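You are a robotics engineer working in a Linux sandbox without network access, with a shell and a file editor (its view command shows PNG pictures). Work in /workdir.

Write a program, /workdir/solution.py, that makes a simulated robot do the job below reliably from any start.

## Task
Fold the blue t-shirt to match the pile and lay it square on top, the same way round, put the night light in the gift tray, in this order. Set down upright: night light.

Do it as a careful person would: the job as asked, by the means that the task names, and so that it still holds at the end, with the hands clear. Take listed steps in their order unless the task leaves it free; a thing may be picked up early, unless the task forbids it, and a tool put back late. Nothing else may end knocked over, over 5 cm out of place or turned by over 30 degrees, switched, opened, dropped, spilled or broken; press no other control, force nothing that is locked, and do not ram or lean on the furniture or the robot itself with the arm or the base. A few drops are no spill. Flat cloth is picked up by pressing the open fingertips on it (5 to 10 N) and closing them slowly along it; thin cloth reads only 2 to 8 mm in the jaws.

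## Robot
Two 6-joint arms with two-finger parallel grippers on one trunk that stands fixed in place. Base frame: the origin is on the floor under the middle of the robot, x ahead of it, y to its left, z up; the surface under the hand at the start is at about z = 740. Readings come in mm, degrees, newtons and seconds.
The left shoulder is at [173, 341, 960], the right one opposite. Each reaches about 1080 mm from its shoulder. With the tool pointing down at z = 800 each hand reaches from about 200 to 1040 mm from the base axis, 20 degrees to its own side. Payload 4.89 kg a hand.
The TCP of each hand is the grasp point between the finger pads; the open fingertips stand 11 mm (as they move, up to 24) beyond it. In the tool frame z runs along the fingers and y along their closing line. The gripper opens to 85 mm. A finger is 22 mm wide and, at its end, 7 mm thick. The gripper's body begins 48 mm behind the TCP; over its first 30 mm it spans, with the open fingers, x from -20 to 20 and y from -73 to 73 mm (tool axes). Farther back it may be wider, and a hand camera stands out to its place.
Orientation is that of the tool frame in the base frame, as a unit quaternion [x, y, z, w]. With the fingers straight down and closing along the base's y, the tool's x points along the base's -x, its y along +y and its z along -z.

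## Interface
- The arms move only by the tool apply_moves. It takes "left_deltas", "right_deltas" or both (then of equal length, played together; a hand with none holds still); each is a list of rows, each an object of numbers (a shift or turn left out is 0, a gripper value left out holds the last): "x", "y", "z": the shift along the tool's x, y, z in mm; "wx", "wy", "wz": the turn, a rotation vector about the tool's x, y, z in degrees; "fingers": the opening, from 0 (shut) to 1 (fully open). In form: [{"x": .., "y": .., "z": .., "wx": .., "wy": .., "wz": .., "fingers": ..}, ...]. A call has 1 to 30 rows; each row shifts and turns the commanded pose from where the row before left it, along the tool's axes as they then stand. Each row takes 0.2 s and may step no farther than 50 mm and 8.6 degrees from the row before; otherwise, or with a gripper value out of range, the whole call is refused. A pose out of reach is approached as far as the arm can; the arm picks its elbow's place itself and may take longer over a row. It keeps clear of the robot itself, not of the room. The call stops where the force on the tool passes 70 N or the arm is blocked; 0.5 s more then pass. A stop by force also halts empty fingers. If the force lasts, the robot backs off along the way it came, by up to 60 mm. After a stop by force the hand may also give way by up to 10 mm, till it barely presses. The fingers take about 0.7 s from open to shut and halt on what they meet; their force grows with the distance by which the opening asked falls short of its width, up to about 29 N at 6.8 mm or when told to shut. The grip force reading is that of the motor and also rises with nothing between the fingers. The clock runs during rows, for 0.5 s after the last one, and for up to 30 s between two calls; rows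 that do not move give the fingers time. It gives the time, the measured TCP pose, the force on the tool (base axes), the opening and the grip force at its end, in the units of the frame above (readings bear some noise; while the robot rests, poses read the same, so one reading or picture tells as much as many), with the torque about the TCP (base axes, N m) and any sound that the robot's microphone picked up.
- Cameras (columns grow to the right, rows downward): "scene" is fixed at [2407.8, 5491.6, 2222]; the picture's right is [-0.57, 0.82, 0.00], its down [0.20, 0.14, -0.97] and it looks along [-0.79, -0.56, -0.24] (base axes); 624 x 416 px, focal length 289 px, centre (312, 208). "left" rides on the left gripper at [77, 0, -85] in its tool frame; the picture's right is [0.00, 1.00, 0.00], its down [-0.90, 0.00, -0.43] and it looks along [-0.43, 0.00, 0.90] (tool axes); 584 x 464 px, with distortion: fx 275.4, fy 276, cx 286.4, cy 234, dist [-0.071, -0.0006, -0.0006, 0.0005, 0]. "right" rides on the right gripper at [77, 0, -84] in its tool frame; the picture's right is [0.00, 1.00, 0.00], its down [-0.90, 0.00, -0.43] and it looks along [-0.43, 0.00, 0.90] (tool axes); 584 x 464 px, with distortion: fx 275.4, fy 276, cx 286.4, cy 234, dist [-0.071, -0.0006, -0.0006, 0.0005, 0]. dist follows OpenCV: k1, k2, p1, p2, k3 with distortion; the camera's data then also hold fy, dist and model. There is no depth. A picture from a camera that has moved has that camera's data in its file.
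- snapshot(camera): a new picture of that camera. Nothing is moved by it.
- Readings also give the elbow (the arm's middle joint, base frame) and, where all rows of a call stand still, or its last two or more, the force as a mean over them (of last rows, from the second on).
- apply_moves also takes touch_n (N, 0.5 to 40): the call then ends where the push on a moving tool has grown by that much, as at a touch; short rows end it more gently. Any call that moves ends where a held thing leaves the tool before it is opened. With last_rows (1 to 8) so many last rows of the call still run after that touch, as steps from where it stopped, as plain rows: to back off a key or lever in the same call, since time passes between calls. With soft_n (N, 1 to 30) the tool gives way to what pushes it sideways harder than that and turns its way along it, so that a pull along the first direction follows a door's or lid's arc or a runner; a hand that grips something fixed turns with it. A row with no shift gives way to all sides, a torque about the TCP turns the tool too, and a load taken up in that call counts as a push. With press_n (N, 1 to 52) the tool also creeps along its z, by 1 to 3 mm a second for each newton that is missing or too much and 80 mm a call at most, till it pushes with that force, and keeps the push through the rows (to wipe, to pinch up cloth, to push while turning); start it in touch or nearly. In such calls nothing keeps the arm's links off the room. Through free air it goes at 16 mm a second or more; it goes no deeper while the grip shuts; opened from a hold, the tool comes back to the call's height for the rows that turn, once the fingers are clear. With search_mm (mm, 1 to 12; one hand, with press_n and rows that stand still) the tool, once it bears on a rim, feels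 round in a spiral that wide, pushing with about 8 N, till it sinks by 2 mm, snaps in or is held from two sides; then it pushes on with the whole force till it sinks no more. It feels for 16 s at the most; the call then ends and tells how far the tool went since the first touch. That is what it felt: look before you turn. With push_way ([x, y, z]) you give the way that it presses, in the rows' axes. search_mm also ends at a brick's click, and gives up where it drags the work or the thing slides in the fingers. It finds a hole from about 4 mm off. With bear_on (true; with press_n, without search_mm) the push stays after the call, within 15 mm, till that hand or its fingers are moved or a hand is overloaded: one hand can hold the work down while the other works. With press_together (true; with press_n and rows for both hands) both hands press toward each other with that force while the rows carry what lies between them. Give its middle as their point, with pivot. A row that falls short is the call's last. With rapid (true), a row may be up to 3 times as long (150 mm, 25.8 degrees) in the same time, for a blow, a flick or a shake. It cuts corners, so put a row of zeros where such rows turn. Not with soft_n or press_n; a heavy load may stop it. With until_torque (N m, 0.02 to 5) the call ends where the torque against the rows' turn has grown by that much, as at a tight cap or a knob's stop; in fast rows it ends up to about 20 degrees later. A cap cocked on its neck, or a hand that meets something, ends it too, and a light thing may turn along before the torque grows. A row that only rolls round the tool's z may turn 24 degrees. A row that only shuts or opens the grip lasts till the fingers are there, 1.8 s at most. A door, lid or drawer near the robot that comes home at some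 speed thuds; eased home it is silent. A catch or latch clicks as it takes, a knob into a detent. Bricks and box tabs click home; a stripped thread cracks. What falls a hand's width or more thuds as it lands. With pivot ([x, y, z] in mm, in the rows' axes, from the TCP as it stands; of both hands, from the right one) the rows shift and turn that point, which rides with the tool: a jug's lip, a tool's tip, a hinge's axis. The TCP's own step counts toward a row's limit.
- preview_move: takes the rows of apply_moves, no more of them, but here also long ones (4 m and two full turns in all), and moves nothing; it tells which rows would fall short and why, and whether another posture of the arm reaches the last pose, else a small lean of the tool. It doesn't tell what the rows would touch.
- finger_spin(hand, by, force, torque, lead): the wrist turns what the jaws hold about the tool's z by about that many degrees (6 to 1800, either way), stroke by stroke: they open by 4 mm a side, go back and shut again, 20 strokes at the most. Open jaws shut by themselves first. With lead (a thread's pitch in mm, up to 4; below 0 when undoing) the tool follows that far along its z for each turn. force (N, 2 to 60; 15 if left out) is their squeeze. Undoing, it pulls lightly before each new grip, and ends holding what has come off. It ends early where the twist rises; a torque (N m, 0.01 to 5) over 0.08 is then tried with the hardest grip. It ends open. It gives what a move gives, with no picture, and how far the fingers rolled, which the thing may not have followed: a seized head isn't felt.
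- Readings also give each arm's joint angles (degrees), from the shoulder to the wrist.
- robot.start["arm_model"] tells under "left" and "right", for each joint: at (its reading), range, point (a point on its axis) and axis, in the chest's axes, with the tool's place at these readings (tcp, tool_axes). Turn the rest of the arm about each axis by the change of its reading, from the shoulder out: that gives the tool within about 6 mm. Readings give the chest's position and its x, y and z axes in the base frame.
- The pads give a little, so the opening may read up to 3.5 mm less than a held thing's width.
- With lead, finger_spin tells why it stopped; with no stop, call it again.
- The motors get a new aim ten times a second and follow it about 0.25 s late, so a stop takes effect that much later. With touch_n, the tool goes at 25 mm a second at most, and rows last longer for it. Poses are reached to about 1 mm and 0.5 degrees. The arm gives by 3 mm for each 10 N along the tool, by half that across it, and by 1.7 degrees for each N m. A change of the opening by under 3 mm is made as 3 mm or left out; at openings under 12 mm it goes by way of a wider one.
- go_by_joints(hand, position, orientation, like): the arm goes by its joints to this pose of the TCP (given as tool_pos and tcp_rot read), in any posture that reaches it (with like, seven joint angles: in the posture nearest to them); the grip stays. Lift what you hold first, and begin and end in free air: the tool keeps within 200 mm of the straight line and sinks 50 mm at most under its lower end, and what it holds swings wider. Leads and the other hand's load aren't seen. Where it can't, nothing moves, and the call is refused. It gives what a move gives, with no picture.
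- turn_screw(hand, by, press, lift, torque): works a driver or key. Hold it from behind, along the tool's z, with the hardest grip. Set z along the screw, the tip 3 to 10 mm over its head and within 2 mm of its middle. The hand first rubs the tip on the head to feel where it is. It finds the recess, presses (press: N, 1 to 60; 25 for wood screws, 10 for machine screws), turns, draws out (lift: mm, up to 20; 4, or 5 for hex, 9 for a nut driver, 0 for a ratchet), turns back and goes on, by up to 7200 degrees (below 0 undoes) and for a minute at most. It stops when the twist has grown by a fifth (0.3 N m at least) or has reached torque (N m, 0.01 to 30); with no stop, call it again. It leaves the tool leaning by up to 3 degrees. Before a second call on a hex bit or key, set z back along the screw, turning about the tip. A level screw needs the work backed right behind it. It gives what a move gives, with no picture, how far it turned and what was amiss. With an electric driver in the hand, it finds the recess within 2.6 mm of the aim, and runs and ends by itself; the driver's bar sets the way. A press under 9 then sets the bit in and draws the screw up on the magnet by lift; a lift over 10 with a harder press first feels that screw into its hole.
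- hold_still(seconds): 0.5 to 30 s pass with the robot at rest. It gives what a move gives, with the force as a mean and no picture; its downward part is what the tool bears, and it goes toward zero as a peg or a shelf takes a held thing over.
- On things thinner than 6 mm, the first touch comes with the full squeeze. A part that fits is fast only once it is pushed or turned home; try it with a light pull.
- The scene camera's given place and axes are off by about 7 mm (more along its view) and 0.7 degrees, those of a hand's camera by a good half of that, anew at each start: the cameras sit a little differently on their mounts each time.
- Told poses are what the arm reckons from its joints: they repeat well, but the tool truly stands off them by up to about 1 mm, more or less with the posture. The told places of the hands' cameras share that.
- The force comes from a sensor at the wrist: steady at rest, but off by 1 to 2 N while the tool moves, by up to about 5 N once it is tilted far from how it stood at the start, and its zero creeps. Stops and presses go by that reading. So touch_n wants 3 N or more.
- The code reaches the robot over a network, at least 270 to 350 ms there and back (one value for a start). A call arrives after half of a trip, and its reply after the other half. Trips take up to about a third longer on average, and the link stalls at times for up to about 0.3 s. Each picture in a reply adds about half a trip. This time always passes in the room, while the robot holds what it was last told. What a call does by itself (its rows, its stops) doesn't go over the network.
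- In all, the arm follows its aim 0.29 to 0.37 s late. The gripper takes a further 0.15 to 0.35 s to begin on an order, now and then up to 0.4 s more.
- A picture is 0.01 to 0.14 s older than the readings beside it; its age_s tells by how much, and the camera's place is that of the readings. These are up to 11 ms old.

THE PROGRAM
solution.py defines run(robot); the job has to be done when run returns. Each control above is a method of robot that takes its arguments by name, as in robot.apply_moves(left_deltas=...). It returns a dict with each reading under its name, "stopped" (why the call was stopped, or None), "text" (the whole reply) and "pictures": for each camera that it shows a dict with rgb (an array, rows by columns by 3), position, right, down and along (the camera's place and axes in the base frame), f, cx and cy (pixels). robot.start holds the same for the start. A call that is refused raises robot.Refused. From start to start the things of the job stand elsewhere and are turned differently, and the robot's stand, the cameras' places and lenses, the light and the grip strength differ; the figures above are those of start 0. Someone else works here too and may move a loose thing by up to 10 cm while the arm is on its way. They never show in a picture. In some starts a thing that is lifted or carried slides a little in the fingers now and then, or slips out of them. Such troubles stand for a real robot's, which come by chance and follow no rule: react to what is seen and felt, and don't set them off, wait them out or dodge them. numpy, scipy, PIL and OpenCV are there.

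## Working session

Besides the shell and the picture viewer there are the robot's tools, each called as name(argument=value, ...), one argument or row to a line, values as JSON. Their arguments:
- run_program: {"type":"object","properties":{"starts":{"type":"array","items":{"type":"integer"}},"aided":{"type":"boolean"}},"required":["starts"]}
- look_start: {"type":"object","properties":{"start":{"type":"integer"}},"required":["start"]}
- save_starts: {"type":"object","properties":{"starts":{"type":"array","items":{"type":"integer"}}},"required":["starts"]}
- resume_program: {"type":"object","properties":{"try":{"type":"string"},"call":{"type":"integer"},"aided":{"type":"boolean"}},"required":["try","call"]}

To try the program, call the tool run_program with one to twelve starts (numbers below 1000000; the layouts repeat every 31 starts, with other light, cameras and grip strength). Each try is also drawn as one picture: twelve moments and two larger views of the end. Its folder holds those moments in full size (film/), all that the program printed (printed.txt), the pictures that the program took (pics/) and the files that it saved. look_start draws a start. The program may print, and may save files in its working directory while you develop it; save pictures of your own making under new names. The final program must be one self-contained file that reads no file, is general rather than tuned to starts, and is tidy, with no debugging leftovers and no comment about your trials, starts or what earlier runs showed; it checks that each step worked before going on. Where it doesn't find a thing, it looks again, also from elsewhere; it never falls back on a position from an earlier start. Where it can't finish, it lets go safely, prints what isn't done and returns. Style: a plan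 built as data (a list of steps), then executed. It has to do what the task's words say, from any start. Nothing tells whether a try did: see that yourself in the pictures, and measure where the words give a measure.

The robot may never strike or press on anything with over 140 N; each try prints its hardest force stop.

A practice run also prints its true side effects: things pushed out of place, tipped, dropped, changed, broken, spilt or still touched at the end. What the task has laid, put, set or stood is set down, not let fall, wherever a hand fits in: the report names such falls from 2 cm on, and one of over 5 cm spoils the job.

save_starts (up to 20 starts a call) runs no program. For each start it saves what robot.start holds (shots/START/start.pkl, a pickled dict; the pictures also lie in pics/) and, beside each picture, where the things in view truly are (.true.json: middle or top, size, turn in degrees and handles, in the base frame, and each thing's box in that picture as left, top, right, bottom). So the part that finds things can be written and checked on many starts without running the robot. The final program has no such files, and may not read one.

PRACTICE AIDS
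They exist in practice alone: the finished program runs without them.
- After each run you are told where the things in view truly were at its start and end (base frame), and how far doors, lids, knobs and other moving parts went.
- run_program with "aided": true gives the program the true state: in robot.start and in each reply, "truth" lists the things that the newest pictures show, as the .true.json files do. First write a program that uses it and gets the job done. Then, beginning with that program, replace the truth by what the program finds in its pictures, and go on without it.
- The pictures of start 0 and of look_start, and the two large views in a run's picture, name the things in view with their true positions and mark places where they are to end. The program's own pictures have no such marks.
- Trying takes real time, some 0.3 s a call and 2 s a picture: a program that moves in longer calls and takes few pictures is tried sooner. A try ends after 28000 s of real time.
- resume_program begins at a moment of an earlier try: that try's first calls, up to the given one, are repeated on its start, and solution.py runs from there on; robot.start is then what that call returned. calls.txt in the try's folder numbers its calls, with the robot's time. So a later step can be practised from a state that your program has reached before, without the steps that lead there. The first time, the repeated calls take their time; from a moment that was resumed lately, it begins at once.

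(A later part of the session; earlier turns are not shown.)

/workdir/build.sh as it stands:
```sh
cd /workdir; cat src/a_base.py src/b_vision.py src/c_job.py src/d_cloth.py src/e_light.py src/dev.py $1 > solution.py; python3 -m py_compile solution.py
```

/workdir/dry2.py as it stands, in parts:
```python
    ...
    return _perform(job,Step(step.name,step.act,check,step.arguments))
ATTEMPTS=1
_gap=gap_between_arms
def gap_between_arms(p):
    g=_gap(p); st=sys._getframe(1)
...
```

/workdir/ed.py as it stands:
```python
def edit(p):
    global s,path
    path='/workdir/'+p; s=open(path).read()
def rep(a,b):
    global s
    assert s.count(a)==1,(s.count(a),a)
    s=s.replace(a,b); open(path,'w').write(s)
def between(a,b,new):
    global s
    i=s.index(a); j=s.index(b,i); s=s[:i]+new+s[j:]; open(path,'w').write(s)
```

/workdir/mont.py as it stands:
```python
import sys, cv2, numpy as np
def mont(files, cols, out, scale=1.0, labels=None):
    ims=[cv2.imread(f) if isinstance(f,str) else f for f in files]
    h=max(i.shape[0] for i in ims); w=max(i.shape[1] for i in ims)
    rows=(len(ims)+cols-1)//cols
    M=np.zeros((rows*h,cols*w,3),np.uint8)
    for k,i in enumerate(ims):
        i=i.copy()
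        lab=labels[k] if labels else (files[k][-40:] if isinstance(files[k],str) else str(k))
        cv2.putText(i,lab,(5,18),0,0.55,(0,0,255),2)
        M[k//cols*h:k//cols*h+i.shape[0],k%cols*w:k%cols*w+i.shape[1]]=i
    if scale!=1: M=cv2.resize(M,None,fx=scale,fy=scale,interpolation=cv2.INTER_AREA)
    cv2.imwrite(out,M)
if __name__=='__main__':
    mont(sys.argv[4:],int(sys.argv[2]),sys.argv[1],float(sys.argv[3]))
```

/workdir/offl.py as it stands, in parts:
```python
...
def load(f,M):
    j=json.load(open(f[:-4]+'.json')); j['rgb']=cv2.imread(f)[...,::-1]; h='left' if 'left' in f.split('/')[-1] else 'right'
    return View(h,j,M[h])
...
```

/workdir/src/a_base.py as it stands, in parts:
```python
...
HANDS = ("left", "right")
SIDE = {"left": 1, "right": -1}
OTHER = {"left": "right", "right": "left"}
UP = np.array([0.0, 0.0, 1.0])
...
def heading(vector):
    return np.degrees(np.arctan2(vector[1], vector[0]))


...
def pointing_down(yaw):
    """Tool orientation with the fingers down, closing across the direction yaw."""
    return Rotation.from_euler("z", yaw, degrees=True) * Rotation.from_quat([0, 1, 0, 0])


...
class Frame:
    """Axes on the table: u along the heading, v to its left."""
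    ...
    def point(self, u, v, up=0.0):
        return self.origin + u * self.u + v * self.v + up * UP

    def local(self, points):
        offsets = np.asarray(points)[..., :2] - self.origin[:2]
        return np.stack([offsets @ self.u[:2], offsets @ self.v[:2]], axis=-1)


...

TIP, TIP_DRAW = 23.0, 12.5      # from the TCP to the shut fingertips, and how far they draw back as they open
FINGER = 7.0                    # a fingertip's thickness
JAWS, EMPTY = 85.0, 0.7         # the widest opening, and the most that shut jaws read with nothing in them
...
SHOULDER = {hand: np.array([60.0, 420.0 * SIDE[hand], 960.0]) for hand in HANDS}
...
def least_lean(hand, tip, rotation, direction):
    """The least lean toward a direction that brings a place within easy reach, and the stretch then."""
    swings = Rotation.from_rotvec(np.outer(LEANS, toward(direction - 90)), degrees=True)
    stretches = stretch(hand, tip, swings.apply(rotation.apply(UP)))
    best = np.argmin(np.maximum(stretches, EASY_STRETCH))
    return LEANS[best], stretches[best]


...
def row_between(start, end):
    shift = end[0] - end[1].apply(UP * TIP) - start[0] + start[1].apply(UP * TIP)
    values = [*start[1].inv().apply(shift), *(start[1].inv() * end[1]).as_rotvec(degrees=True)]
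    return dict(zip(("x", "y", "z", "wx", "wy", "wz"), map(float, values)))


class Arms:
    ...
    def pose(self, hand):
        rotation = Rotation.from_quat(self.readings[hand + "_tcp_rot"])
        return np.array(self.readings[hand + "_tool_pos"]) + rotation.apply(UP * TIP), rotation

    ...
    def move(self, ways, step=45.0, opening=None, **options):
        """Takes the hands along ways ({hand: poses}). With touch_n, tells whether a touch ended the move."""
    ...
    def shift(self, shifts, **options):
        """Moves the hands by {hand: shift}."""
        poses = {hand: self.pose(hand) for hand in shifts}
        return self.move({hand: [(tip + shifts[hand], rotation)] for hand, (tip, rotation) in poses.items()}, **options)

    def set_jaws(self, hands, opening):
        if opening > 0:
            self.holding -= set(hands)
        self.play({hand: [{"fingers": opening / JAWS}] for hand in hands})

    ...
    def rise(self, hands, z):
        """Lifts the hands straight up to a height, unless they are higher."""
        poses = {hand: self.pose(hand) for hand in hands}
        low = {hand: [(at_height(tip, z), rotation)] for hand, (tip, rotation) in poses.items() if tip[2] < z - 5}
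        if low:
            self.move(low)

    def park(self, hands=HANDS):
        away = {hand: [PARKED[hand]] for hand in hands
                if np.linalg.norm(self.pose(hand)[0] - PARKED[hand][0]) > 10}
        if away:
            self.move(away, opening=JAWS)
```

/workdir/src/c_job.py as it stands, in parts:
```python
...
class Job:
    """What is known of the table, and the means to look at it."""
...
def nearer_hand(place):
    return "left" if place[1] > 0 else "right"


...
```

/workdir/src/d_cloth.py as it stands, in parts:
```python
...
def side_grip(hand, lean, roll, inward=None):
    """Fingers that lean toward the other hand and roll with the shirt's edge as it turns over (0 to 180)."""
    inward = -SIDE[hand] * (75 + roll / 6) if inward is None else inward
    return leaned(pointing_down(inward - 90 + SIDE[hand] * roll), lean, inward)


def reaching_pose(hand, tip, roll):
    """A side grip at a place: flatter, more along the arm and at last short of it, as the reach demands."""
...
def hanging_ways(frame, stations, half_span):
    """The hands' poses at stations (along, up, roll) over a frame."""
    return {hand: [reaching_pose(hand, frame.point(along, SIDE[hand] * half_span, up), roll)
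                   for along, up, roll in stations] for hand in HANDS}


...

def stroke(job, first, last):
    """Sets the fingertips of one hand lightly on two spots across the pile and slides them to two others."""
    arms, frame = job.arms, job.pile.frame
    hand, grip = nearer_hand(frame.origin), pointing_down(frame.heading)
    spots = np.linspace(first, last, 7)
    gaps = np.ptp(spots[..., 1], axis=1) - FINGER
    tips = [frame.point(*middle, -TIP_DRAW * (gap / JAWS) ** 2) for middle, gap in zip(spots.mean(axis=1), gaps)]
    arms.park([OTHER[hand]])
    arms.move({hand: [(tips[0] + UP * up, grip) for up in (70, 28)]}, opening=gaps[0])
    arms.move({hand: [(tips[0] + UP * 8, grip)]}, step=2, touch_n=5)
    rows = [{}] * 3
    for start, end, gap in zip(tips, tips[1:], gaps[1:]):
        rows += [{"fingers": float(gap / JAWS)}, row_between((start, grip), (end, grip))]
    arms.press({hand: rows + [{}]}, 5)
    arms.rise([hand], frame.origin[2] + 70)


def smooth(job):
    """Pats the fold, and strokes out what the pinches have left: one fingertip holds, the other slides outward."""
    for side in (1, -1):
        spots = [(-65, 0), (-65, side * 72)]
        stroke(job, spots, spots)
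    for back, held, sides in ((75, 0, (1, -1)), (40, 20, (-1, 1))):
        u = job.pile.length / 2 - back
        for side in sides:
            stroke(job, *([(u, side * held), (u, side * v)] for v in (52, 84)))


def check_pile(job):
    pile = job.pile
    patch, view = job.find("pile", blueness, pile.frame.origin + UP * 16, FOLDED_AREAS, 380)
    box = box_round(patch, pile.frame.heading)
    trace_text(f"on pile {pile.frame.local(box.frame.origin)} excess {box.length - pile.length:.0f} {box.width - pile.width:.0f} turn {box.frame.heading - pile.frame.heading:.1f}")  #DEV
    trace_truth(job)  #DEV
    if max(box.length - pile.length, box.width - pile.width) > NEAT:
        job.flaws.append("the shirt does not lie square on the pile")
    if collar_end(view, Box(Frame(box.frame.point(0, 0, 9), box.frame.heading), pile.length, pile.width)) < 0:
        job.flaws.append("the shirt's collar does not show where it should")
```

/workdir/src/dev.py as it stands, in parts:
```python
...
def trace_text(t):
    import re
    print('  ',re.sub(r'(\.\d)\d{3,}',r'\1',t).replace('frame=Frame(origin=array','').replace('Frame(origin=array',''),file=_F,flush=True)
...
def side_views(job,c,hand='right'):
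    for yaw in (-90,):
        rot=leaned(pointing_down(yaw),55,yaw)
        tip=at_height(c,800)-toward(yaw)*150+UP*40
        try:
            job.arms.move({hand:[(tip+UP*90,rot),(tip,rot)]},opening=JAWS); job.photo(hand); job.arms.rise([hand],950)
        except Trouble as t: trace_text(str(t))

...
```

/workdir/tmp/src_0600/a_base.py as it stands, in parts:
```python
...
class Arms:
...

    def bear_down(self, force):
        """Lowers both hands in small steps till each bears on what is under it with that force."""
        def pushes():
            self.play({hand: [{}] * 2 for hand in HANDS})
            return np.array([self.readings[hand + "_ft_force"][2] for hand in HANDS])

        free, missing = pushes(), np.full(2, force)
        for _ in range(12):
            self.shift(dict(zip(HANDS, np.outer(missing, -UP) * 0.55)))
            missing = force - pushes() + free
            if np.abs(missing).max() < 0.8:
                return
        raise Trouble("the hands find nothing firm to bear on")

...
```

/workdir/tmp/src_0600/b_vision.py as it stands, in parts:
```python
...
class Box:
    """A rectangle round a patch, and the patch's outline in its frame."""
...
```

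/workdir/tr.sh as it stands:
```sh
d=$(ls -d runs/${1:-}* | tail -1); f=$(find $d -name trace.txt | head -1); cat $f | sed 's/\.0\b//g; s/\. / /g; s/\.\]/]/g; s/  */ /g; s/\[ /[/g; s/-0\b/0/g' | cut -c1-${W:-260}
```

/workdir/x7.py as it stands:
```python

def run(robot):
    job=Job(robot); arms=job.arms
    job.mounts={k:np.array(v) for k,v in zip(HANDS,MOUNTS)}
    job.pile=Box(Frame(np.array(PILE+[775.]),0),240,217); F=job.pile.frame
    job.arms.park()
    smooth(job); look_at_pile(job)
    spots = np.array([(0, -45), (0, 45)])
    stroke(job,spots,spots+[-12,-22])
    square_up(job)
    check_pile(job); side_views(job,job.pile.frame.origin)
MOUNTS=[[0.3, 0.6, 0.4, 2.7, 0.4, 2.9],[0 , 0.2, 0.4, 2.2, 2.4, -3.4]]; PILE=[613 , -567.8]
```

run_program(
  starts=[38,41,32,74,62,64,66,68,71,73,75,77],
  aided=true,
)

```text
start 38: the program ran to its end; ended at 447 s after 217 calls; force stops 0; side effects: none; picture: runs/032_start38/film.png
truly, at the start (base frame, mm): blue t-shirt middle [679.0, 41.0, 742.0], its own corners (two of the hem, then the upper outer ends) [[430.0, -156.0, 742.0], [409.0, 208.0, 742.0], [790.0, 323.0, 743.0], [821.0, -225.0, 743.0]], the middle of its top edge [903.0, 54.0, 742.0], 100% lying open; night light middle [782.0, 382.0, 768.0], turned -63.0 degrees; works tray top [892.0, -349.0, 744.0], turned -95.0 degrees; folded blue t-shirt middle [600.0, -375.0, 771.0], turned -88.0 degrees; folded blue t-shirt middle [598.0, -383.0, 750.0], turned -91.0 degrees
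truly, at the end (base frame, mm): blue t-shirt middle [591.0, -372.0, 792.0], its own corners (two of the hem, then the upper outer ends) [[718.0, -341.0, 793.0], [714.0, -420.0, 792.0], [580.0, -341.0, 786.0], [586.0, -418.0, 791.0]], the middle of its top edge [704.0, -365.0, 787.0], 29% lying open; night light middle [892.0, -347.0, 772.0], turned -63.0 degrees; works tray top [892.0, -349.0, 744.0], turned -95.0 degrees; folded blue t-shirt middle [604.0, -377.0, 771.0], turned -89.0 degrees; folded blue t-shirt middle [602.0, -385.0, 750.0], turned -92.0 degrees
Done.

start 41: the program ran to its end; ended at 446 s after 200 calls; force stops 0; side effects: none; picture: runs/032_start41/film.png
truly, at the start (base frame, mm): blue t-shirt middle [729.0, -74.0, 742.0], its own corners (two of the hem, then the upper outer ends) [[476.0, -266.0, 742.0], [463.0, 98.0, 742.0], [845.0, 205.0, 743.0], [866.0, -343.0, 743.0]], the middle of its top edge [953.0, -65.0, 742.0], 100% lying open; night light middle [829.0, 359.0, 768.0], turned -75.0 degrees; works tray top [940.0, -431.0, 744.0], turned -76.0 degrees; folded blue t-shirt middle [638.0, -433.0, 771.0], turned -80.0 degrees; folded blue t-shirt middle [640.0, -435.0, 750.0], turned -83.0 degrees; gift tray middle [940.0, -431.0, 751.0], turned -76.0 degrees
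truly, at the end (base frame, mm): blue t-shirt middle [632.0, -434.0, 793.0], its own corners (two of the hem, then the upper outer ends) [[744.0, -371.0, 795.0], [754.0, -465.0, 791.0], [615.0, -419.0, 786.0], [629.0, -466.0, 791.0]], the middle of its top edge [742.0, -408.0, 787.0], 29% lying open; night light middle [942.0, -433.0, 772.0], turned -71.0 degrees; works tray top [940.0, -431.0, 744.0], turned -76.0 degrees; folded blue t-shirt middle [639.0, -435.0, 771.0], turned -81.0 degrees; folded blue t-shirt middle [642.0, -437.0, 750.0], turned -84.0 degrees
Done.

start 32: the program ran to its end; ended at 454 s after 204 calls; force stops 0; side effects: none; picture: runs/032_start32/film.png
truly, at the start (base frame, mm): blue t-shirt middle [787.0, -47.0, 742.0], its own corners (two of the hem, then the upper outer ends) [[531.0, -235.0, 742.0], [524.0, 130.0, 742.0], [908.0, 230.0, 743.0], [920.0, -319.0, 743.0]], the middle of its top edge [1011.0, -42.0, 742.0], 100% lying open; works tray top [937.0, -509.0, 744.0], turned -96.0 degrees; folded blue t-shirt middle [641.0, -539.0, 771.0], turned -92.0 degrees; folded blue t-shirt middle [639.0, -550.0, 750.0], turned -94.0 degrees
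truly, at the end (base frame, mm): blue t-shirt middle [633.0, -545.0, 792.0], its own corners (two of the hem, then the upper outer ends) [[763.0, -476.0, 788.0], [751.0, -566.0, 790.0], [614.0, -525.0, 786.0], [635.0, -587.0, 792.0]], the middle of its top edge [745.0, -541.0, 791.0], 28% lying open; night light middle [938.0, -507.0, 772.0], turned 27.0 degrees; works tray top [937.0, -509.0, 744.0], turned -96.0 degrees; folded blue t-shirt middle [642.0, -538.0, 771.0], turned -91.0 degrees; folded blue t-shirt middle [639.0, -548.0, 750.0], turned -94.0 degrees
Done.

start 74: the program ran to its end; ended at 483 s after 214 calls; force stops 0; side effects: none; picture: runs/032_start74/film.png
truly, at the start (base frame, mm): blue t-shirt middle [790.0, -120.0, 742.0], its own corners (two of the hem, then the upper outer ends) [[538.0, -312.0, 742.0], [523.0, 52.0, 742.0], [906.0, 159.0, 743.0], [928.0, -389.0, 743.0]], the middle of its top edge [1014.0, -111.0, 742.0], 100% lying open; night light middle [924.0, 173.0, 768.0], turned -78.0 degrees; works tray top [881.0, -533.0, 744.0], turned -71.0 degrees; folded blue t-shirt middle [615.0, -567.0, 771.0], turned -90.0 degrees; folded blue t-shirt middle [613.0, -575.0, 750.0], turned -92.0 degrees; gift tray middle [881.0, -533.0, 751.0], turned -71.0 degrees
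truly, at the end (base frame, mm): blue t-shirt middle [602.0, -566.0, 793.0], its own corners (two of the hem, then the upper outer ends) [[730.0, -510.0, 788.0], [718.0, -602.0, 797.0], [581.0, -542.0, 786.0], [587.0, -601.0, 792.0]], the middle of its top edge [717.0, -560.0, 789.0], 27% lying open; night light middle [884.0, -530.0, 772.0], turned -74.0 degrees; works tray top [881.0, -533.0, 744.0], turned -71.0 degrees; folded blue t-shirt middle [616.0, -568.0, 771.0], turned -90.0 degrees; folded blue t-shirt middle [613.0, -577.0, 750.0], turned -93.0 degrees
Done.

start 62: the program ran to its end; ended at 591 s after 264 calls; force stops 0; side effects: works tee is still touched; picture: runs/032_start62/film.png
truly, at the start (base frame, mm): blue t-shirt middle [727.0, 82.0, 742.0], its own corners (two of the hem, then the upper outer ends) [[469.0, -103.0, 742.0], [466.0, 262.0, 743.0], [852.0, 357.0, 743.0], [856.0, -191.0, 743.0]], the middle of its top edge [951.0, 84.0, 742.0], 100% lying open; night light middle [779.0, 488.0, 768.0], turned -94.0 degrees; works tray top [816.0, -315.0, 744.0], turned -102.0 degrees; folded blue t-shirt middle [588.0, -352.0, 771.0], turned -92.0 degrees; folded blue t-shirt middle [585.0, -362.0, 750.0], turned -95.0 degrees; gift tray middle [816.0, -315.0, 751.0], turned -102.0 degrees
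truly, at the end (base frame, mm): blue t-shirt middle [519.0, -442.0, 846.0], its own corners (two of the hem, then the upper outer ends) [[646.0, -491.0, 756.0], [557.0, -456.0, 775.0], [473.0, -523.0, 826.0], [578.0, -361.0, 802.0]], the middle of its top edge [512.0, -484.0, 964.0], 17% lying open; night light middle [779.0, 488.0, 768.0], turned -94.0 degrees; works tray top [816.0, -315.0, 744.0], turned -102.0 degrees; folded blue t-shirt middle [591.0, -357.0, 771.0], turned -95.0 degrees; folded blue t-shirt middle [587.0, -369.0, 750.0], turned -98.0 degrees
smooth the shirt: the pile is not to be seen
smooth the shirt: the pile is not to be seen
smooth the shirt: the pile is not to be seen
smooth the shirt: the pile is not to be seen
Not done: smooth the shirt (the pile is not to be seen); bring the night light within reach; stand the night light in the tray

start 64: the program ran to its end; ended at 433 s after 203 calls; force stops 0; side effects: none; picture: runs/032_start64/film.png
truly, at the start (base frame, mm): blue t-shirt middle [685.0, 33.0, 742.0], its own corners (two of the hem, then the upper outer ends) [[429.0, -155.0, 742.0], [422.0, 210.0, 742.0], [806.0, 310.0, 743.0], [818.0, -239.0, 743.0]], the middle of its top edge [909.0, 38.0, 742.0], 100% lying open; night light middle [786.0, 386.0, 768.0], turned -89.0 degrees; works tray top [848.0, -423.0, 744.0], turned -58.0 degrees; folded blue t-shirt middle [579.0, -359.0, 771.0], turned -78.0 degrees; folded blue t-shirt middle [581.0, -360.0, 750.0], turned -81.0 degrees
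truly, at the end (base frame, mm): blue t-shirt middle [568.0, -352.0, 793.0], its own corners (two of the hem, then the upper outer ends) [[674.0, -288.0, 792.0], [690.0, -366.0, 791.0], [553.0, -317.0, 786.0], [569.0, -398.0, 791.0]], the middle of its top edge [676.0, -322.0, 787.0], 28% lying open; night light middle [849.0, -420.0, 772.0], turned -90.0 degrees; works tray top [848.0, -423.0, 744.0], turned -58.0 degrees; folded blue t-shirt middle [580.0, -356.0, 771.0], turned -77.0 degrees; folded blue t-shirt middle [582.0, -358.0, 750.0], turned -80.0 degrees
Done.

start 66: the program ran to its end; ended at 453 s after 200 calls; force stops 0; side effects: none; picture: runs/032_start66/film.png
truly, at the start (base frame, mm): blue t-shirt middle [734.0, 32.0, 742.0], its own corners (two of the hem, then the upper outer ends) [[482.0, -160.0, 742.0], [467.0, 204.0, 742.0], [850.0, 311.0, 743.0], [872.0, -237.0, 743.0]], the middle of its top edge [958.0, 41.0, 742.0], 100% lying open; night light middle [689.0, 375.0, 768.0], turned 62.0 degrees; works tray top [928.0, -358.0, 744.0], turned -86.0 degrees; folded blue t-shirt middle [644.0, -423.0, 771.0], turned -87.0 degrees; folded blue t-shirt middle [643.0, -430.0, 750.0], turned -90.0 degrees
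truly, at the end (base frame, mm): blue t-shirt middle [638.0, -424.0, 792.0], its own corners (two of the hem, then the upper outer ends) [[763.0, -391.0, 791.0], [757.0, -471.0, 791.0], [631.0, -399.0, 786.0], [633.0, -463.0, 790.0]], the middle of its top edge [746.0, -416.0, 789.0], 29% lying open; night light middle [928.0, -357.0, 772.0], turned 63.0 degrees; works tray top [928.0, -358.0, 744.0], turned -86.0 degrees; folded blue t-shirt middle [645.0, -424.0, 771.0], turned -88.0 degrees; folded blue t-shirt middle [644.0, -431.0, 750.0], turned -90.0 degrees
Done.

start 68: the program ran to its end; ended at 644 s after 262 calls; force stops 0; side effects: works tee is still touched; picture: runs/032_start68/film.png
truly, at the start (base frame, mm): blue t-shirt middle [723.0, -110.0, 742.0], its own corners (two of the hem, then the upper outer ends) [[458.0, -285.0, 742.0], [469.0, 79.0, 742.0], [858.0, 161.0, 743.0], [842.0, -388.0, 743.0]], the middle of its top edge [947.0, -116.0, 742.0], 100% lying open; night light middle [575.0, 305.0, 768.0], turned -136.0 degrees; works tray top [915.0, -490.0, 744.0], turned -114.0 degrees; folded blue t-shirt middle [567.0, -495.0, 771.0], turned -91.0 degrees; folded blue t-shirt middle [565.0, -504.0, 750.0], turned -94.0 degrees
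truly, at the end (base frame, mm): blue t-shirt middle [475.0, -440.0, 906.0], its own corners (two of the hem, then the upper outer ends) [[579.0, -556.0, 785.0], [508.0, -446.0, 1042.0], [481.0, -404.0, 938.0], [540.0, -422.0, 783.0]], the middle of its top edge [503.0, -408.0, 1052.0], 12% lying open; works tray top [915.0, -490.0, 744.0], turned -114.0 degrees; folded blue t-shirt middle [572.0, -499.0, 771.0], turned -93.0 degrees; folded blue t-shirt middle [568.0, -510.0, 750.0], turned -96.0 degrees
smooth the shirt: the pile is not to be seen
smooth the shirt: the pile is not to be seen
smooth the shirt: the pile is not to be seen
smooth the shirt: the pile is not to be seen
Not done: smooth the shirt (the pile is not to be seen); bring the night light within reach; stand the night light in the tray

start 71: the program ran to its end; ended at 429 s after 201 calls; force stops 0; side effects: none; picture: runs/032_start71/film.png
truly, at the start (base frame, mm): blue t-shirt middle [714.0, 53.0, 742.0], its own corners (two of the hem, then the upper outer ends) [[460.0, -137.0, 742.0], [449.0, 227.0, 742.0], [832.0, 331.0, 743.0], [849.0, -217.0, 743.0]], the middle of its top edge [938.0, 60.0, 742.0], 100% lying open; night light middle [652.0, 459.0, 768.0], turned 1.0 degrees; folded blue t-shirt middle [600.0, -412.0, 771.0], turned -89.0 degrees; folded blue t-shirt middle [597.0, -420.0, 750.0], turned -91.0 degrees; gift tray middle [832.0, -439.0, 751.0], turned -107.0 degrees
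truly, at the end (base frame, mm): blue t-shirt middle [590.0, -414.0, 793.0], its own corners (two of the hem, then the upper outer ends) [[714.0, -359.0, 792.0], [711.0, -448.0, 795.0], [565.0, -385.0, 786.0], [579.0, -456.0, 790.0]], the middle of its top edge [694.0, -410.0, 797.0], 28% lying open; night light middle [833.0, -438.0, 772.0], turned 4.0 degrees; works tray top [832.0, -439.0, 744.0], turned -107.0 degrees; folded blue t-shirt middle [600.0, -412.0, 771.0], turned -88.0 degrees; folded blue t-shirt middle [598.0, -420.0, 750.0], turned -91.0 degrees
Done.

start 73: the program ran to its end; ended at 424 s after 201 calls; force stops 0; side effects: none; picture: runs/032_start73/film.png
truly, at the start (base frame, mm): blue t-shirt middle [688.0, -4.0, 742.0], its own corners (two of the hem, then the upper outer ends) [[445.0, -208.0, 742.0], [414.0, 155.0, 742.0], [791.0, 280.0, 742.0], [838.0, -267.0, 742.0]], the middle of its top edge [911.0, 15.0, 742.0], 100% lying open; night light middle [731.0, 354.0, 768.0], turned 180.0 degrees; works tray top [865.0, -432.0, 744.0], turned -85.0 degrees; folded blue t-shirt middle [584.0, -461.0, 771.0], turned -92.0 degrees; folded blue t-shirt middle [581.0, -471.0, 750.0], turned -94.0 degrees; gift tray middle [865.0, -432.0, 751.0], turned -85.0 degrees
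truly, at the end (base frame, mm): blue t-shirt middle [575.0, -461.0, 792.0], its own corners (two of the hem, then the upper outer ends) [[700.0, -418.0, 795.0], [692.0, -510.0, 792.0], [567.0, -427.0, 786.0], [564.0, -500.0, 791.0]], the middle of its top edge [690.0, -474.0, 789.0], 28% lying open; night light middle [866.0, -431.0, 772.0], turned 180.0 degrees; works tray top [865.0, -432.0, 744.0], turned -85.0 degrees; folded blue t-shirt middle [586.0, -461.0, 771.0], turned -92.0 degrees; folded blue t-shirt middle [583.0, -471.0, 750.0], turned -94.0 degrees
Done.

start 75: the program ran to its end; ended at 626 s after 288 calls; force stops 0; side effects: works tee is still touched; picture: runs/032_start75/film.png
truly, at the start (base frame, mm): blue t-shirt middle [730.0, -19.0, 742.0], its own corners (two of the hem, then the upper outer ends) [[482.0, -217.0, 742.0], [460.0, 148.0, 743.0], [836.0, 260.0, 746.0], [873.0, -285.0, 743.0]], the middle of its top edge [953.0, -5.0, 742.0], 100% lying open; night light middle [854.0, 271.0, 768.0], turned 152.0 degrees; works tray top [880.0, -491.0, 744.0], turned -70.0 degrees; folded blue t-shirt middle [639.0, -472.0, 771.0], turned -94.0 degrees; folded blue t-shirt middle [636.0, -484.0, 750.0], turned -97.0 degrees; gift tray middle [880.0, -491.0, 751.0], turned -70.0 degrees
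truly, at the end (base frame, mm): blue t-shirt middle [544.0, -332.0, 825.0], its own corners (two of the hem, then the upper outer ends) [[681.0, -363.0, 749.0], [656.0, -152.0, 746.0], [575.0, -346.0, 751.0], [515.0, -344.0, 852.0]], the middle of its top edge [517.0, -392.0, 964.0], 22% lying open; night light middle [887.0, -495.0, 772.0], turned 147.0 degrees; works tray top [880.0, -491.0, 744.0], turned -70.0 degrees; folded blue t-shirt middle [648.0, -462.0, 771.0], turned -88.0 degrees; folded blue t-shirt middle [645.0, -470.0, 750.0], turned -91.0 degrees
smooth the shirt: the pile is not to be seen
smooth the shirt: the pile is not to be seen
Done.

start 77: the program ran to its end; ended at 444 s after 211 calls; force stops 0; side effects: none; picture: runs/032_start77/film.png
truly, at the start (base frame, mm): blue t-shirt middle [707.0, 23.0, 742.0], its own corners (two of the hem, then the upper outer ends) [[453.0, -167.0, 742.0], [442.0, 198.0, 742.0], [826.0, 301.0, 743.0], [842.0, -247.0, 743.0]], the middle of its top edge [931.0, 30.0, 742.0], 100% lying open; night light middle [900.0, 300.0, 768.0], turned 151.0 degrees; works tray top [793.0, -500.0, 744.0], turned -77.0 degrees; folded blue t-shirt middle [566.0, -401.0, 771.0], turned -91.0 degrees; folded blue t-shirt middle [564.0, -410.0, 750.0], turned -94.0 degrees; gift tray middle [793.0, -500.0, 751.0], turned -77.0 degrees
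truly, at the end (base frame, mm): blue t-shirt middle [557.0, -404.0, 792.0], its own corners (two of the hem, then the upper outer ends) [[679.0, -375.0, 792.0], [673.0, -445.0, 797.0], [550.0, -358.0, 786.0], [554.0, -458.0, 796.0]], the middle of its top edge [671.0, -411.0, 788.0], 28% lying open; night light middle [796.0, -500.0, 772.0], turned 152.0 degrees; works tray top [793.0, -500.0, 744.0], turned -77.0 degrees; folded blue t-shirt middle [568.0, -400.0, 771.0], turned -91.0 degrees; folded blue t-shirt middle [565.0, -410.0, 750.0], turned -94.0 degrees; gift tray middle [793.0, -500.0, 751.0], turned -77.0 degrees
Done.
```

```bash
cd /workdir; for n in 62 68 75; do echo "--- $n"; W=125 bash tr.sh 032_start$n/ | sed -n '/pile again/,$p' | sed -n '3,44p' | grep -v -E "left short|TRUTH|PILE" | sed 's/ r *[0-9]* / /; s/<<module>//; s/stopped in row.*/STOP/' | head -38; done
```

```text
--- 62
 239.6 lay_on_pile | L [655 -274 808] F[-1 -4 2] w7.2 g27 | R [649 -430 806] F[0 2 0] w6.7 g11 
 241.6 shift<draw_taut | L [656 -271 808] F[-1 -5 2] w7.2 g28 | R [648 -433 806] F[0 4 0] w6.7 g11 {'touch_n': 3} stopp
 taut 155 162
 242.7 lay_on_pile | L [659 -272 797] F[-1 -4 3] w7.2 g28 | R [652 -431 796] F[1 2 0] w6.7 g11 
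 244.4 set_jaws<release | L [659 -271 796] F[-1 -1 2] w18.5 g0 | R [652 -432 796] F[0 0 1] w18 g0 
 245.6 shift<release | L [660 -236 796] F[-1 -1 2] w18.5 g0 | R [651 -467 796] F[0 -1 0] w18 g0 
 247.2 shift<release | L [660 -236 895] F[0 -1 1] w18.5 g0 | R [650 -467 896] F[0 0 0] w18 g0 
 252.9 park<release | L [480 430 1021] F[0 0 0] w85.2 g0 | R [480 -431 1021] F[0 0 0] w85.2 g0 
 == smooth the shirt
 255.2 stroke<smooth | R [523 -314 795] F[-1 0 1] w65.3 g0 
 257.8 stroke<smooth | R [524 -314 786] F[-1 0 3] w65.5 g0 {'touch_n': 5} STOP
 262 stroke<smooth | R [524 -314 785] F[-1 0 5] w65.5 g1 {'press_n': 5} 
 263.5 rise<stroke | R [523 -314 843] F[0 0 0] w65.3 g0 
 265.1 stroke<smooth | R [521 -386 795] F[-1 -1 0] w65.3 g0 
 267.7 stroke<smooth | R [521 -386 786] F[-1 0 3] w65.5 g1 {'touch_n': 5} STOP
 272 stroke<smooth | R [521 -386 785] F[0 0 5] w65.5 g1 {'press_n': 5} 
 273.4 rise<stroke | R [520 -386 845] F[-1 0 0] w65.3 g0 
 275.2 stroke<smooth | R [632 -329 798] F[0 0 0] w45.1 g0 
 277.9 stroke<smooth | R [633 -328 787] F[-1 0 2] w45.6 g1 {'touch_n': 5} STOP
 282.3 stroke<smooth | R [633 -314 778] F[0 -2 4] w78.5 g1 {'press_n': 5} 
 283.8 rise<stroke | R [634 -313 845] F[0 0 0] w77.3 g0 
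 285.4 stroke<smooth | R [630 -381 799] F[-1 0 0] w45.1 g0 
 288 stroke<smooth | R [630 -381 789] F[0 0 3] w45.6 g1 {'touch_n': 5} STOP
 292.5 stroke<smooth | R [629 -397 779] F[0 1 2] w78.5 g1 {'press_n': 5} 
 294.6 rise<stroke | R [629 -398 845] F[-1 0 0] w77.3 g0 
 296.6 stroke<smooth | R [665 -392 801] F[-1 -1 0] w25.2 g0 
 299.5 stroke<smooth | R [666 -392 788] F[-1 0 2] w25.2 g0 {'touch_n': 5} STOP
 310.1 stroke<smooth | R [665 -408 782] F[-1 1 4] w58.3 g0 {'press_n': 5} 
 311.6 rise<stroke | R [665 -408 845] F[-1 0 -1] w57.1 g0 
 313.4 stroke<smooth | R [668 -320 801] F[-1 0 1] w25.2 g0 
 315.9 stroke<smooth | R [668 -320 791] F[0 -1 3] w25.2 g0 {'touch_n': 5} STOP
 321 stroke<smooth | R [668 -305 784] F[-1 -3 3] w58.1 g0 {'press_n': 5} 
 322.5 rise<stroke | R [668 -304 844] F[-1 0 0] w56.4 g0 
 323.7 rise<look | R [668 -304 870] F[-1 0 0] w56.4 g0 
 325.8 look<find | R [643 -354 1050] F[0 0 -1] w85.2 g0 
 327.8 look<find | R [693 -394 1107] F[-1 0 0] w85.2 g0 
 330.5 look<find | R [685 -365 1164] F[-1 0 -1] w85.2 g0 
 334.1 look<find | R [686 -421 1164] F[-1 0 0] w85.2 g0 
--- 68
 229.7 lay_on_pile | L [630 -413 810] F[-3 0 -3] w6 g28 | R [631 -574 807] F[-2 3 -1] w6.9 g15 
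 231.6 shift<draw_taut | L [629 -412 810] F[-2 -1 -4] w6 g28 | R [630 -577 806] F[-1 4 -1] w6.9 g15 {'touch_n': 3} stop
 taut 160 165
 233.2 lay_on_pile | L [634 -412 798] F[-3 -1 -3] w6 g27 | R [634 -575 796] F[-2 4 -1] w6.9 g15 
 235.2 set_jaws<release | L [634 -412 798] F[-3 4 -4] w18 g0 | R [634 -577 796] F[-1 -1 -1] w18 g0 
 236.5 shift<release | L [635 -376 799] F[-3 4 -4] w18 g0 | R [633 -611 796] F[-1 0 -2] w18 g0 
 238.1 shift<release | L [635 -377 899] F[-3 4 -4] w18 g0 | R [634 -612 896] F[-1 -1 -2] w18 g0 
 243.8 park<release | L [481 430 1019] F[0 0 0] w85.2 g0 | R [481 -430 1021] F[0 0 1] w85.2 g0 
 == smooth the shirt
 246 stroke<smooth | R [499 -462 796] F[0 0 1] w65.1 g0 
 248.5 stroke<smooth | R [500 -462 786] F[0 0 4] w65.7 g1 {'touch_n': 5} STOP
 252.8 stroke<smooth | R [500 -462 785] F[0 0 5] w65.7 g1 {'press_n': 5} 
 254.2 rise<stroke | R [499 -461 844] F[0 0 0] w65.1 g0 
 255.8 stroke<smooth | R [501 -534 795] F[0 0 1] w65.1 g0 
 258.4 stroke<smooth | R [500 -534 786] F[0 1 4] w65.7 g0 {'touch_n': 5} STOP
 262.6 stroke<smooth | R [500 -534 785] F[0 1 5] w65.7 g1 {'press_n': 5} 
 264 rise<stroke | R [499 -534 844] F[0 0 0] w65.1 g0 
 265.8 stroke<smooth | R [610 -472 798] F[0 0 1] w45.3 g0 
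 268.4 stroke<smooth | R [611 -472 787] F[1 0 4] w45.6 g1 {'touch_n': 5} STOP
 274.4 stroke<smooth | R [610 -456 778] F[1 -2 4] w78 g0 {'press_n': 5} 
 275.9 rise<stroke | R [611 -456 845] F[0 0 0] w77.1 g0 
 277.5 stroke<smooth | R [610 -525 799] F[0 0 1] w45.3 g0 
 280.2 stroke<smooth | R [610 -524 788] F[0 1 3] w45.6 g0 {'touch_n': 5} STOP
 287.9 stroke<smooth | R [610 -540 778] F[0 1 4] w77.1 g1 {'press_n': 5} 
 289.4 rise<stroke | R [609 -540 844] F[0 0 0] w76.5 g0 
 291.5 stroke<smooth | R [645 -535 802] F[0 0 1] w25.2 g0 
 294.5 stroke<smooth | R [646 -535 787] F[0 1 4] w25.2 g0 {'touch_n': 5} STOP
 301.1 stroke<smooth | R [645 -550 782] F[-1 3 5] w54.9 g0 {'press_n': 5} 
 302.5 rise<stroke | R [645 -551 844] F[-1 0 0] w54.9 g0 
 304.8 stroke<smooth | R [645 -462 801] F[0 0 1] w24 g0 
 307.8 stroke<smooth | R [646 -462 790] F[0 0 4] w24 g0 {'touch_n': 5} STOP
 312.2 stroke<smooth | R [646 -446 783] F[-1 -2 4] w55.2 g0 {'press_n': 5} 
 313.6 rise<stroke | R [645 -446 844] F[0 0 0] w55.2 g0 
 314.8 rise<look | R [645 -447 870] F[0 0 0] w55.2 g0 
 316.8 look<find | R [621 -499 1050] F[0 0 0] w80.1 g0 
 319.1 look<find | R [622 -498 1107] F[0 0 -1] w80.7 g0 
 321.9 look<find | R [614 -471 1165] F[0 -1 -1] w83.1 g0 
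 325.3 look<find | R [614 -526 1163] F[0 0 0] w83.7 g0 
--- 75
 258.6 lay_on_pile | L [709 -393 811] F[0 -4 1] w6.3 g18 | R [698 -554 808] F[0 3 1] w6.7 g16 
 260.7 shift<draw_taut | L [709 -391 811] F[0 -5 0] w6.3 g18 | R [699 -557 806] F[0 5 2] w6.7 g16 {'touch_n': 3} stoppe
 taut 160 166
 261.9 lay_on_pile | L [714 -391 800] F[0 -4 1] w6.3 g18 | R [702 -556 797] F[0 4 2] w6.7 g17 
 263.5 set_jaws<release | L [715 -390 800] F[1 -1 1] w18.5 g0 | R [702 -557 798] F[0 0 2] w18.1 g0 
 264.7 shift<release | L [717 -355 801] F[1 -1 1] w18.5 g0 | R [700 -593 797] F[0 0 1] w18.1 g0 
 266.3 shift<release | L [718 -355 900] F[0 -1 0] w18.5 g0 | R [700 -592 897] F[0 1 1] w18.1 g0 
 272 park<release | L [480 430 1016] F[0 0 0] w85.1 g0 | R [480 -432 1020] F[0 0 0] w84.7 g0 
 == smooth the shirt
 274.2 stroke<smooth | R [576 -431 796] F[0 0 0] w65.5 g0 
 276.9 stroke<smooth | R [577 -432 786] F[-1 0 4] w64 g1 {'touch_n': 5} STOP
 281.1 stroke<smooth | R [576 -432 785] F[-1 0 5] w65.1 g1 {'press_n': 5} 
 282.5 rise<stroke | R [577 -432 845] F[0 0 0] w64.4 g0 
 284.2 stroke<smooth | R [571 -505 796] F[0 0 0] w64.4 g0 
 286.8 stroke<smooth | R [572 -505 787] F[-1 1 4] w64.8 g1 {'touch_n': 5} STOP
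 291 stroke<smooth | R [571 -505 786] F[-1 1 5] w65.1 g2 {'press_n': 5} 
 292.4 rise<stroke | R [572 -505 845] F[0 0 0] w64.4 g0 
 295.1 stroke<smooth | R [685 -450 799] F[0 0 0] w45.5 g0 
 297.7 stroke<smooth | R [686 -450 788] F[0 0 3] w45.5 g1 {'touch_n': 5} STOP
 303.2 stroke<smooth | R [687 -434 779] F[0 -1 4] w76.2 g2 {'press_n': 5} 
 305.4 rise<stroke | R [686 -434 844] F[0 0 0] w78.4 g0 
 306.9 stroke<smooth | R [683 -503 800] F[0 0 0] w45.1 g0 
 309.8 stroke<smooth | R [683 -502 788] F[0 1 2] w45.1 g0 {'touch_n': 5} STOP
 315.2 stroke<smooth | R [682 -518 778] F[0 2 5] w78.1 g2 {'press_n': 5} 
 317.2 rise<stroke | R [682 -519 846] F[0 0 0] w77 g0 
 318.8 stroke<smooth | R [716 -514 802] F[0 0 0] w24.8 g0 
 321.5 stroke<smooth | R [716 -514 790] F[0 0 3] w25.2 g0 {'touch_n': 5} STOP
 326.8 stroke<smooth | R [715 -531 782] F[1 0 5] w58.1 g1 {'press_n': 5} 
 328.1 rise<stroke | R [715 -531 844] F[0 0 0] w57 g0 
 330.6 stroke<smooth | R [722 -442 802] F[0 0 0] w24.8 g0 
 333.6 stroke<smooth | R [722 -442 789] F[0 0 3] w24.8 g0 {'touch_n': 5} STOP
 339.2 stroke<smooth | R [723 -427 783] F[-1 -2 5] w57.4 g0 {'press_n': 5} 
 340.6 rise<stroke | R [723 -426 845] F[0 0 0] w57 g0 
 341.8 rise<look | R [723 -426 870] F[0 0 0] w57 g0 
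 343.9 look<find | R [696 -473 1051] F[0 0 0] w85.1 g0 
 346.2 look<find | R [747 -417 1107] F[0 0 -1] w85.1 g0 
 349.2 look<find | R [739 -389 1165] F[0 0 -1] w85.1 g0 
 352.9 look<find | R [739 -445 1166] F[0 1 -1] w85.1 g0 
```

View /workdir/runs/032_start68/film.png

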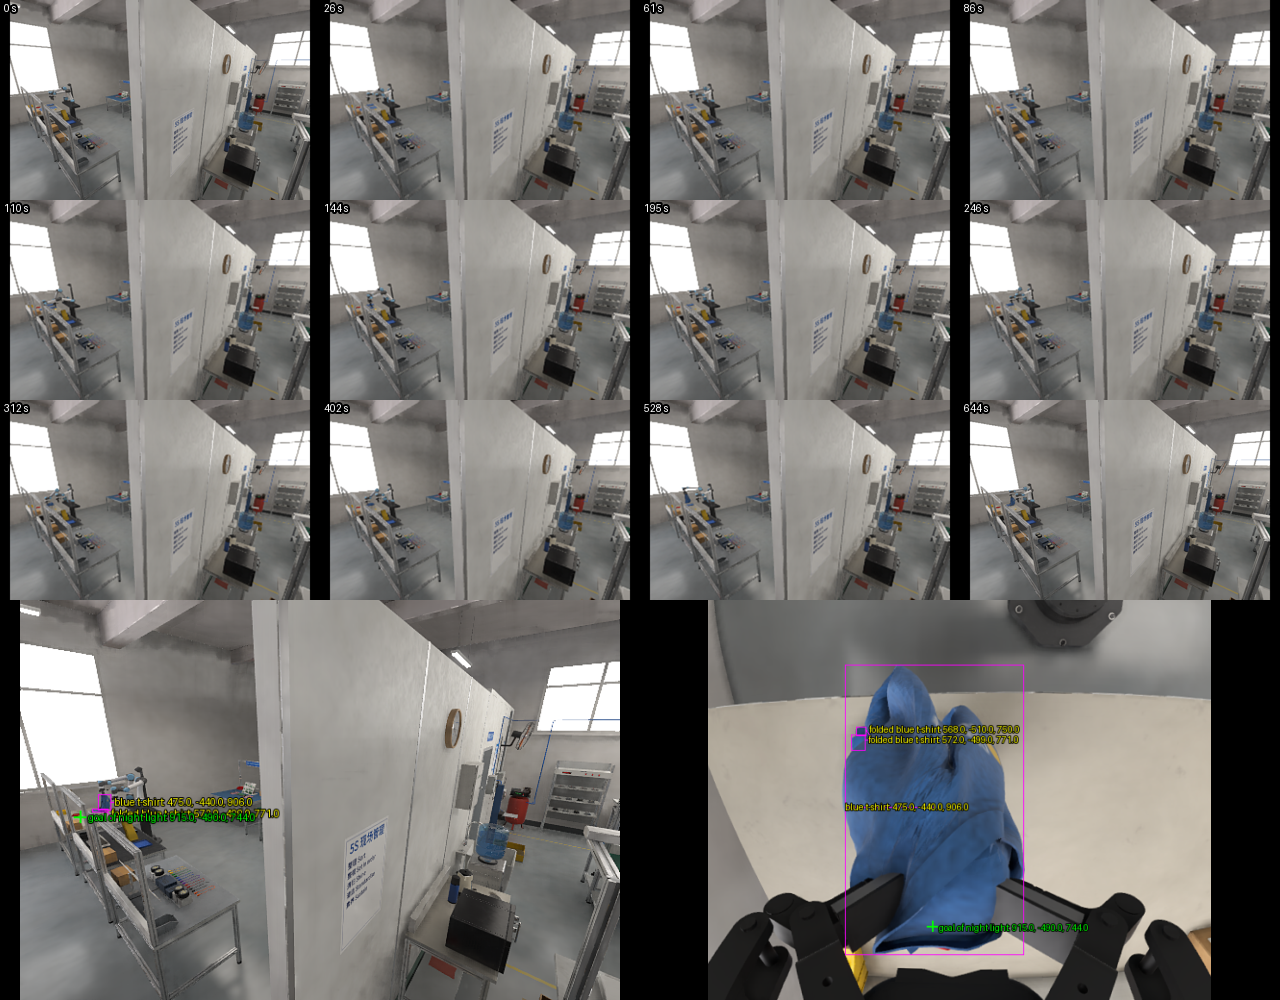

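```bash
cd /workdir; for n in 62 68 75; do echo $n $(grep -E "rise<(stroke|look)" runs/032_start$n/trace.txt | head -8 | wc -l) $(awk '/== smooth/{f=1} f&&/ r *[0-9]+ /{match($0,/r *[0-9]+/); r=substr($0,RSTART+1,RLENGTH-1); if($0~/rise<stroke/) printf "%d ", r-p; p=r}' runs/032_start$n/trace.txt | cut -d' ' -f1-6); done; python3 - <<'EOF'
import glob,json
from mont import mont
out=[]
for n in (62,68,75):
    fs=sorted(glob.glob(f'runs/032_start{n}/pics/*.png')); L=[f for f in fs if 'left' in f]
    # first right pictures after the 'over' logs
    J={f:json.load(open(f[:-4]+'.json')) for f in fs if 'scene' not in f}
    k=max(i for i,f in enumerate(fs) if 'left' in f and J[f]['position'][1]<-100 and 1000<J[f]['position'][2]<1250 and J[f]['position'][0]<750)
    out+= [f for f in fs[k+2:k+3]]
print(out); mont(out,3,'tmp/m1.png',1)
EOF
```

```text
62 8 15 16 15 17 19 13
68 8 17 13 16 15 11 10
75 8 16 15 22 17 13 10
['runs/032_start62/pics/181_right.png', 'runs/032_start68/pics/179_right.png', 'runs/032_start75/pics/191_right.png']
```

View /workdir/tmp/m1.png

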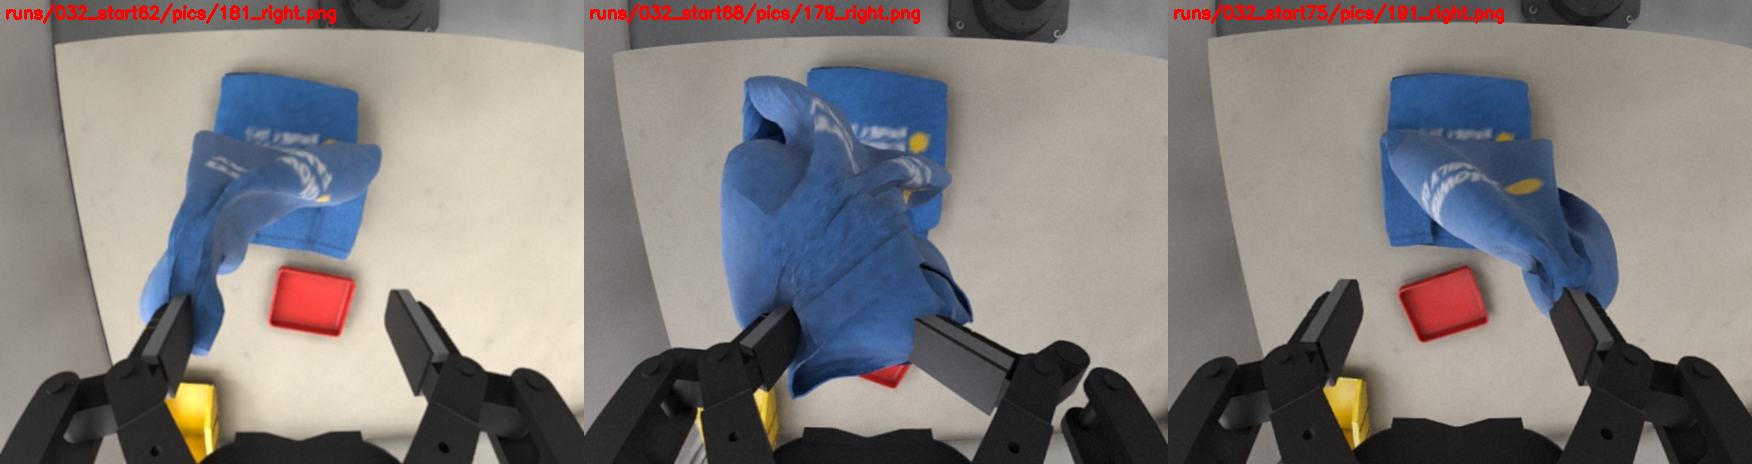

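```bash
cd /workdir; python3 - <<'EOF'
from ed import *
edit('src/a_base.py')
rep("TIP, TIP_DRAW = 23.0, 12.5      # from the TCP to the shut fingertips, and how far they draw back as they open\n","TIP = 23.0                      # from the TCP to the shut fingertips\n")
old=open('tmp/src_0600/a_base.py').read()
rep("    def set_jaws",old[old.index("    def bear_down"):old.index("    def set_jaws")]+"    def set_jaws")
edit('src/d_cloth.py')
between('def stroke(job','def check_pile','''def smooth(job):
    """Strokes the laid shirt out to both sides, as near the shoulders as both hands reach, and pats its fold flat."""
    arms, frame = job.arms, job.pile.frame
    for half_span in (53, 60, 67):
        ways = hanging_ways(frame, [(job.pile.length / 2 - 42, 18, 180)], half_span)
        along = min(frame.local(way[0][0])[0] for way in ways.values())
        if along > 40:
            break
    if along > -50:
        arms.move(hanging_ways(frame, [(along, 110, 180), (along, 26, 180)], half_span), opening=0)
        arms.bear_down(4.5)
        arms.shift({hand: frame.v * SIDE[hand] * 19 for hand in HANDS}, step=5)
        arms.rise(HANDS, frame.origin[2] + 100)
    hand, grip = nearer_hand(frame.origin), pointing_down(frame.heading)
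    arms.park([OTHER[hand]])
    for across in (-38, 38):
        arms.move({hand: [(frame.point(-65, across, up), grip) for up in (70, 22)]}, opening=70)
        arms.move({hand: [(frame.point(-65, across, 4), grip)]}, step=2, touch_n=5)
        arms.rise([hand], frame.origin[2] + 70)


''')
edit('dry2.py')
rep("ATTEMPTS=1\n","ATTEMPTS=1\nArms.bear_down=lambda s,f:s.shift(dict.fromkeys(HANDS,-UP*10))\n")
open('x7.py','w').write('''
def run(robot):
    job=Job(robot); arms=job.arms
    job.mounts={k:np.array(v) for k,v in zip(HANDS,MOUNTS)}
    job.pile=Box(Frame(np.array(PILE+[775.]),0),240,217); F=job.pile.frame
    arms.move({'left':[reaching_pose('left',F.point(40,84,90),180)]})
    for u in (60,66,72,78,84,90,96):
        tip=F.point(u,84,21); d=heading(tip-SHOULDER['left']); lean,need=least_lean('left',tip,pointing_down(0),d)
        r=robot.preview_move(left_deltas=[row_between(arms.pose('left'),(tip,side_grip('left',lean,180,d)))])
        trace_text(f"{u} {lean} {need:.0f} {r['text'][:250]}")
    arms.park()
    smooth(job)
    check_pile(job); side_views(job,job.pile.frame.origin)
MOUNTS=[[0.3, 0.6, 0.4, 2.7, 0.4, 2.9],[0 , 0.2, 0.4, 2.2, 2.4, -3.4]]; PILE=[613 , -567.8]
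''')
EOF
bash build.sh; python3 dry2.py 12 92 1; bash build.sh x7.py
```

```text
12 Done.
     gap 46 t 324 calls 122 cpu 18 ['sweep_up', 'pinch'] {'left': array([-142.,   86.]), 'right': array([-132.,  117.])}
92 Done.
     gap 48 t 304 calls 117 cpu 18 ['sweep_up', 'pinch'] {'left': array([-138.,   86.]), 'right': array([-136.,  115.])}
1 Done.
     gap 55 t 331 calls 124 cpu 16 ['sweep_up', 'pinch'] {'left': array([-148.,   86.]), 'right': array([-126.,  120.])}
```

resume_program(
  try="028_start43",
  call=129,
  aided=true,
)

```text
start 43: the program ran to its end; ended at 344 s after 38 calls; force stops 0; side effects: none; picture: runs/033_start43/film.png
truly, at the start (base frame, mm): blue t-shirt middle [790.0, -120.0, 742.0], its own corners (two of the hem, then the upper outer ends) [[538.0, -312.0, 742.0], [523.0, 52.0, 742.0], [906.0, 159.0, 743.0], [928.0, -389.0, 743.0]], the middle of its top edge [1014.0, -111.0, 742.0], 100% lying open; night light middle [924.0, 173.0, 768.0], turned -78.0 degrees; works tray top [881.0, -533.0, 744.0], turned -71.0 degrees; folded blue t-shirt middle [615.0, -567.0, 771.0], turned -90.0 degrees; folded blue t-shirt middle [613.0, -575.0, 750.0], turned -92.0 degrees; gift tray middle [881.0, -533.0, 751.0], turned -71.0 degrees
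truly, at the end (base frame, mm): blue t-shirt middle [599.0, -568.0, 794.0], its own corners (two of the hem, then the upper outer ends) [[727.0, -509.0, 791.0], [718.0, -612.0, 789.0], [578.0, -549.0, 786.0], [575.0, -575.0, 792.0]], the middle of its top edge [702.0, -576.0, 796.0], 26% lying open; works tray top [881.0, -533.0, 744.0], turned -71.0 degrees; folded blue t-shirt middle [615.0, -566.0, 771.0], turned -89.0 degrees; folded blue t-shirt middle [613.0, -574.0, 750.0], turned -92.0 degrees; gift tray middle [881.0, -533.0, 751.0], turned -71.0 degrees
```

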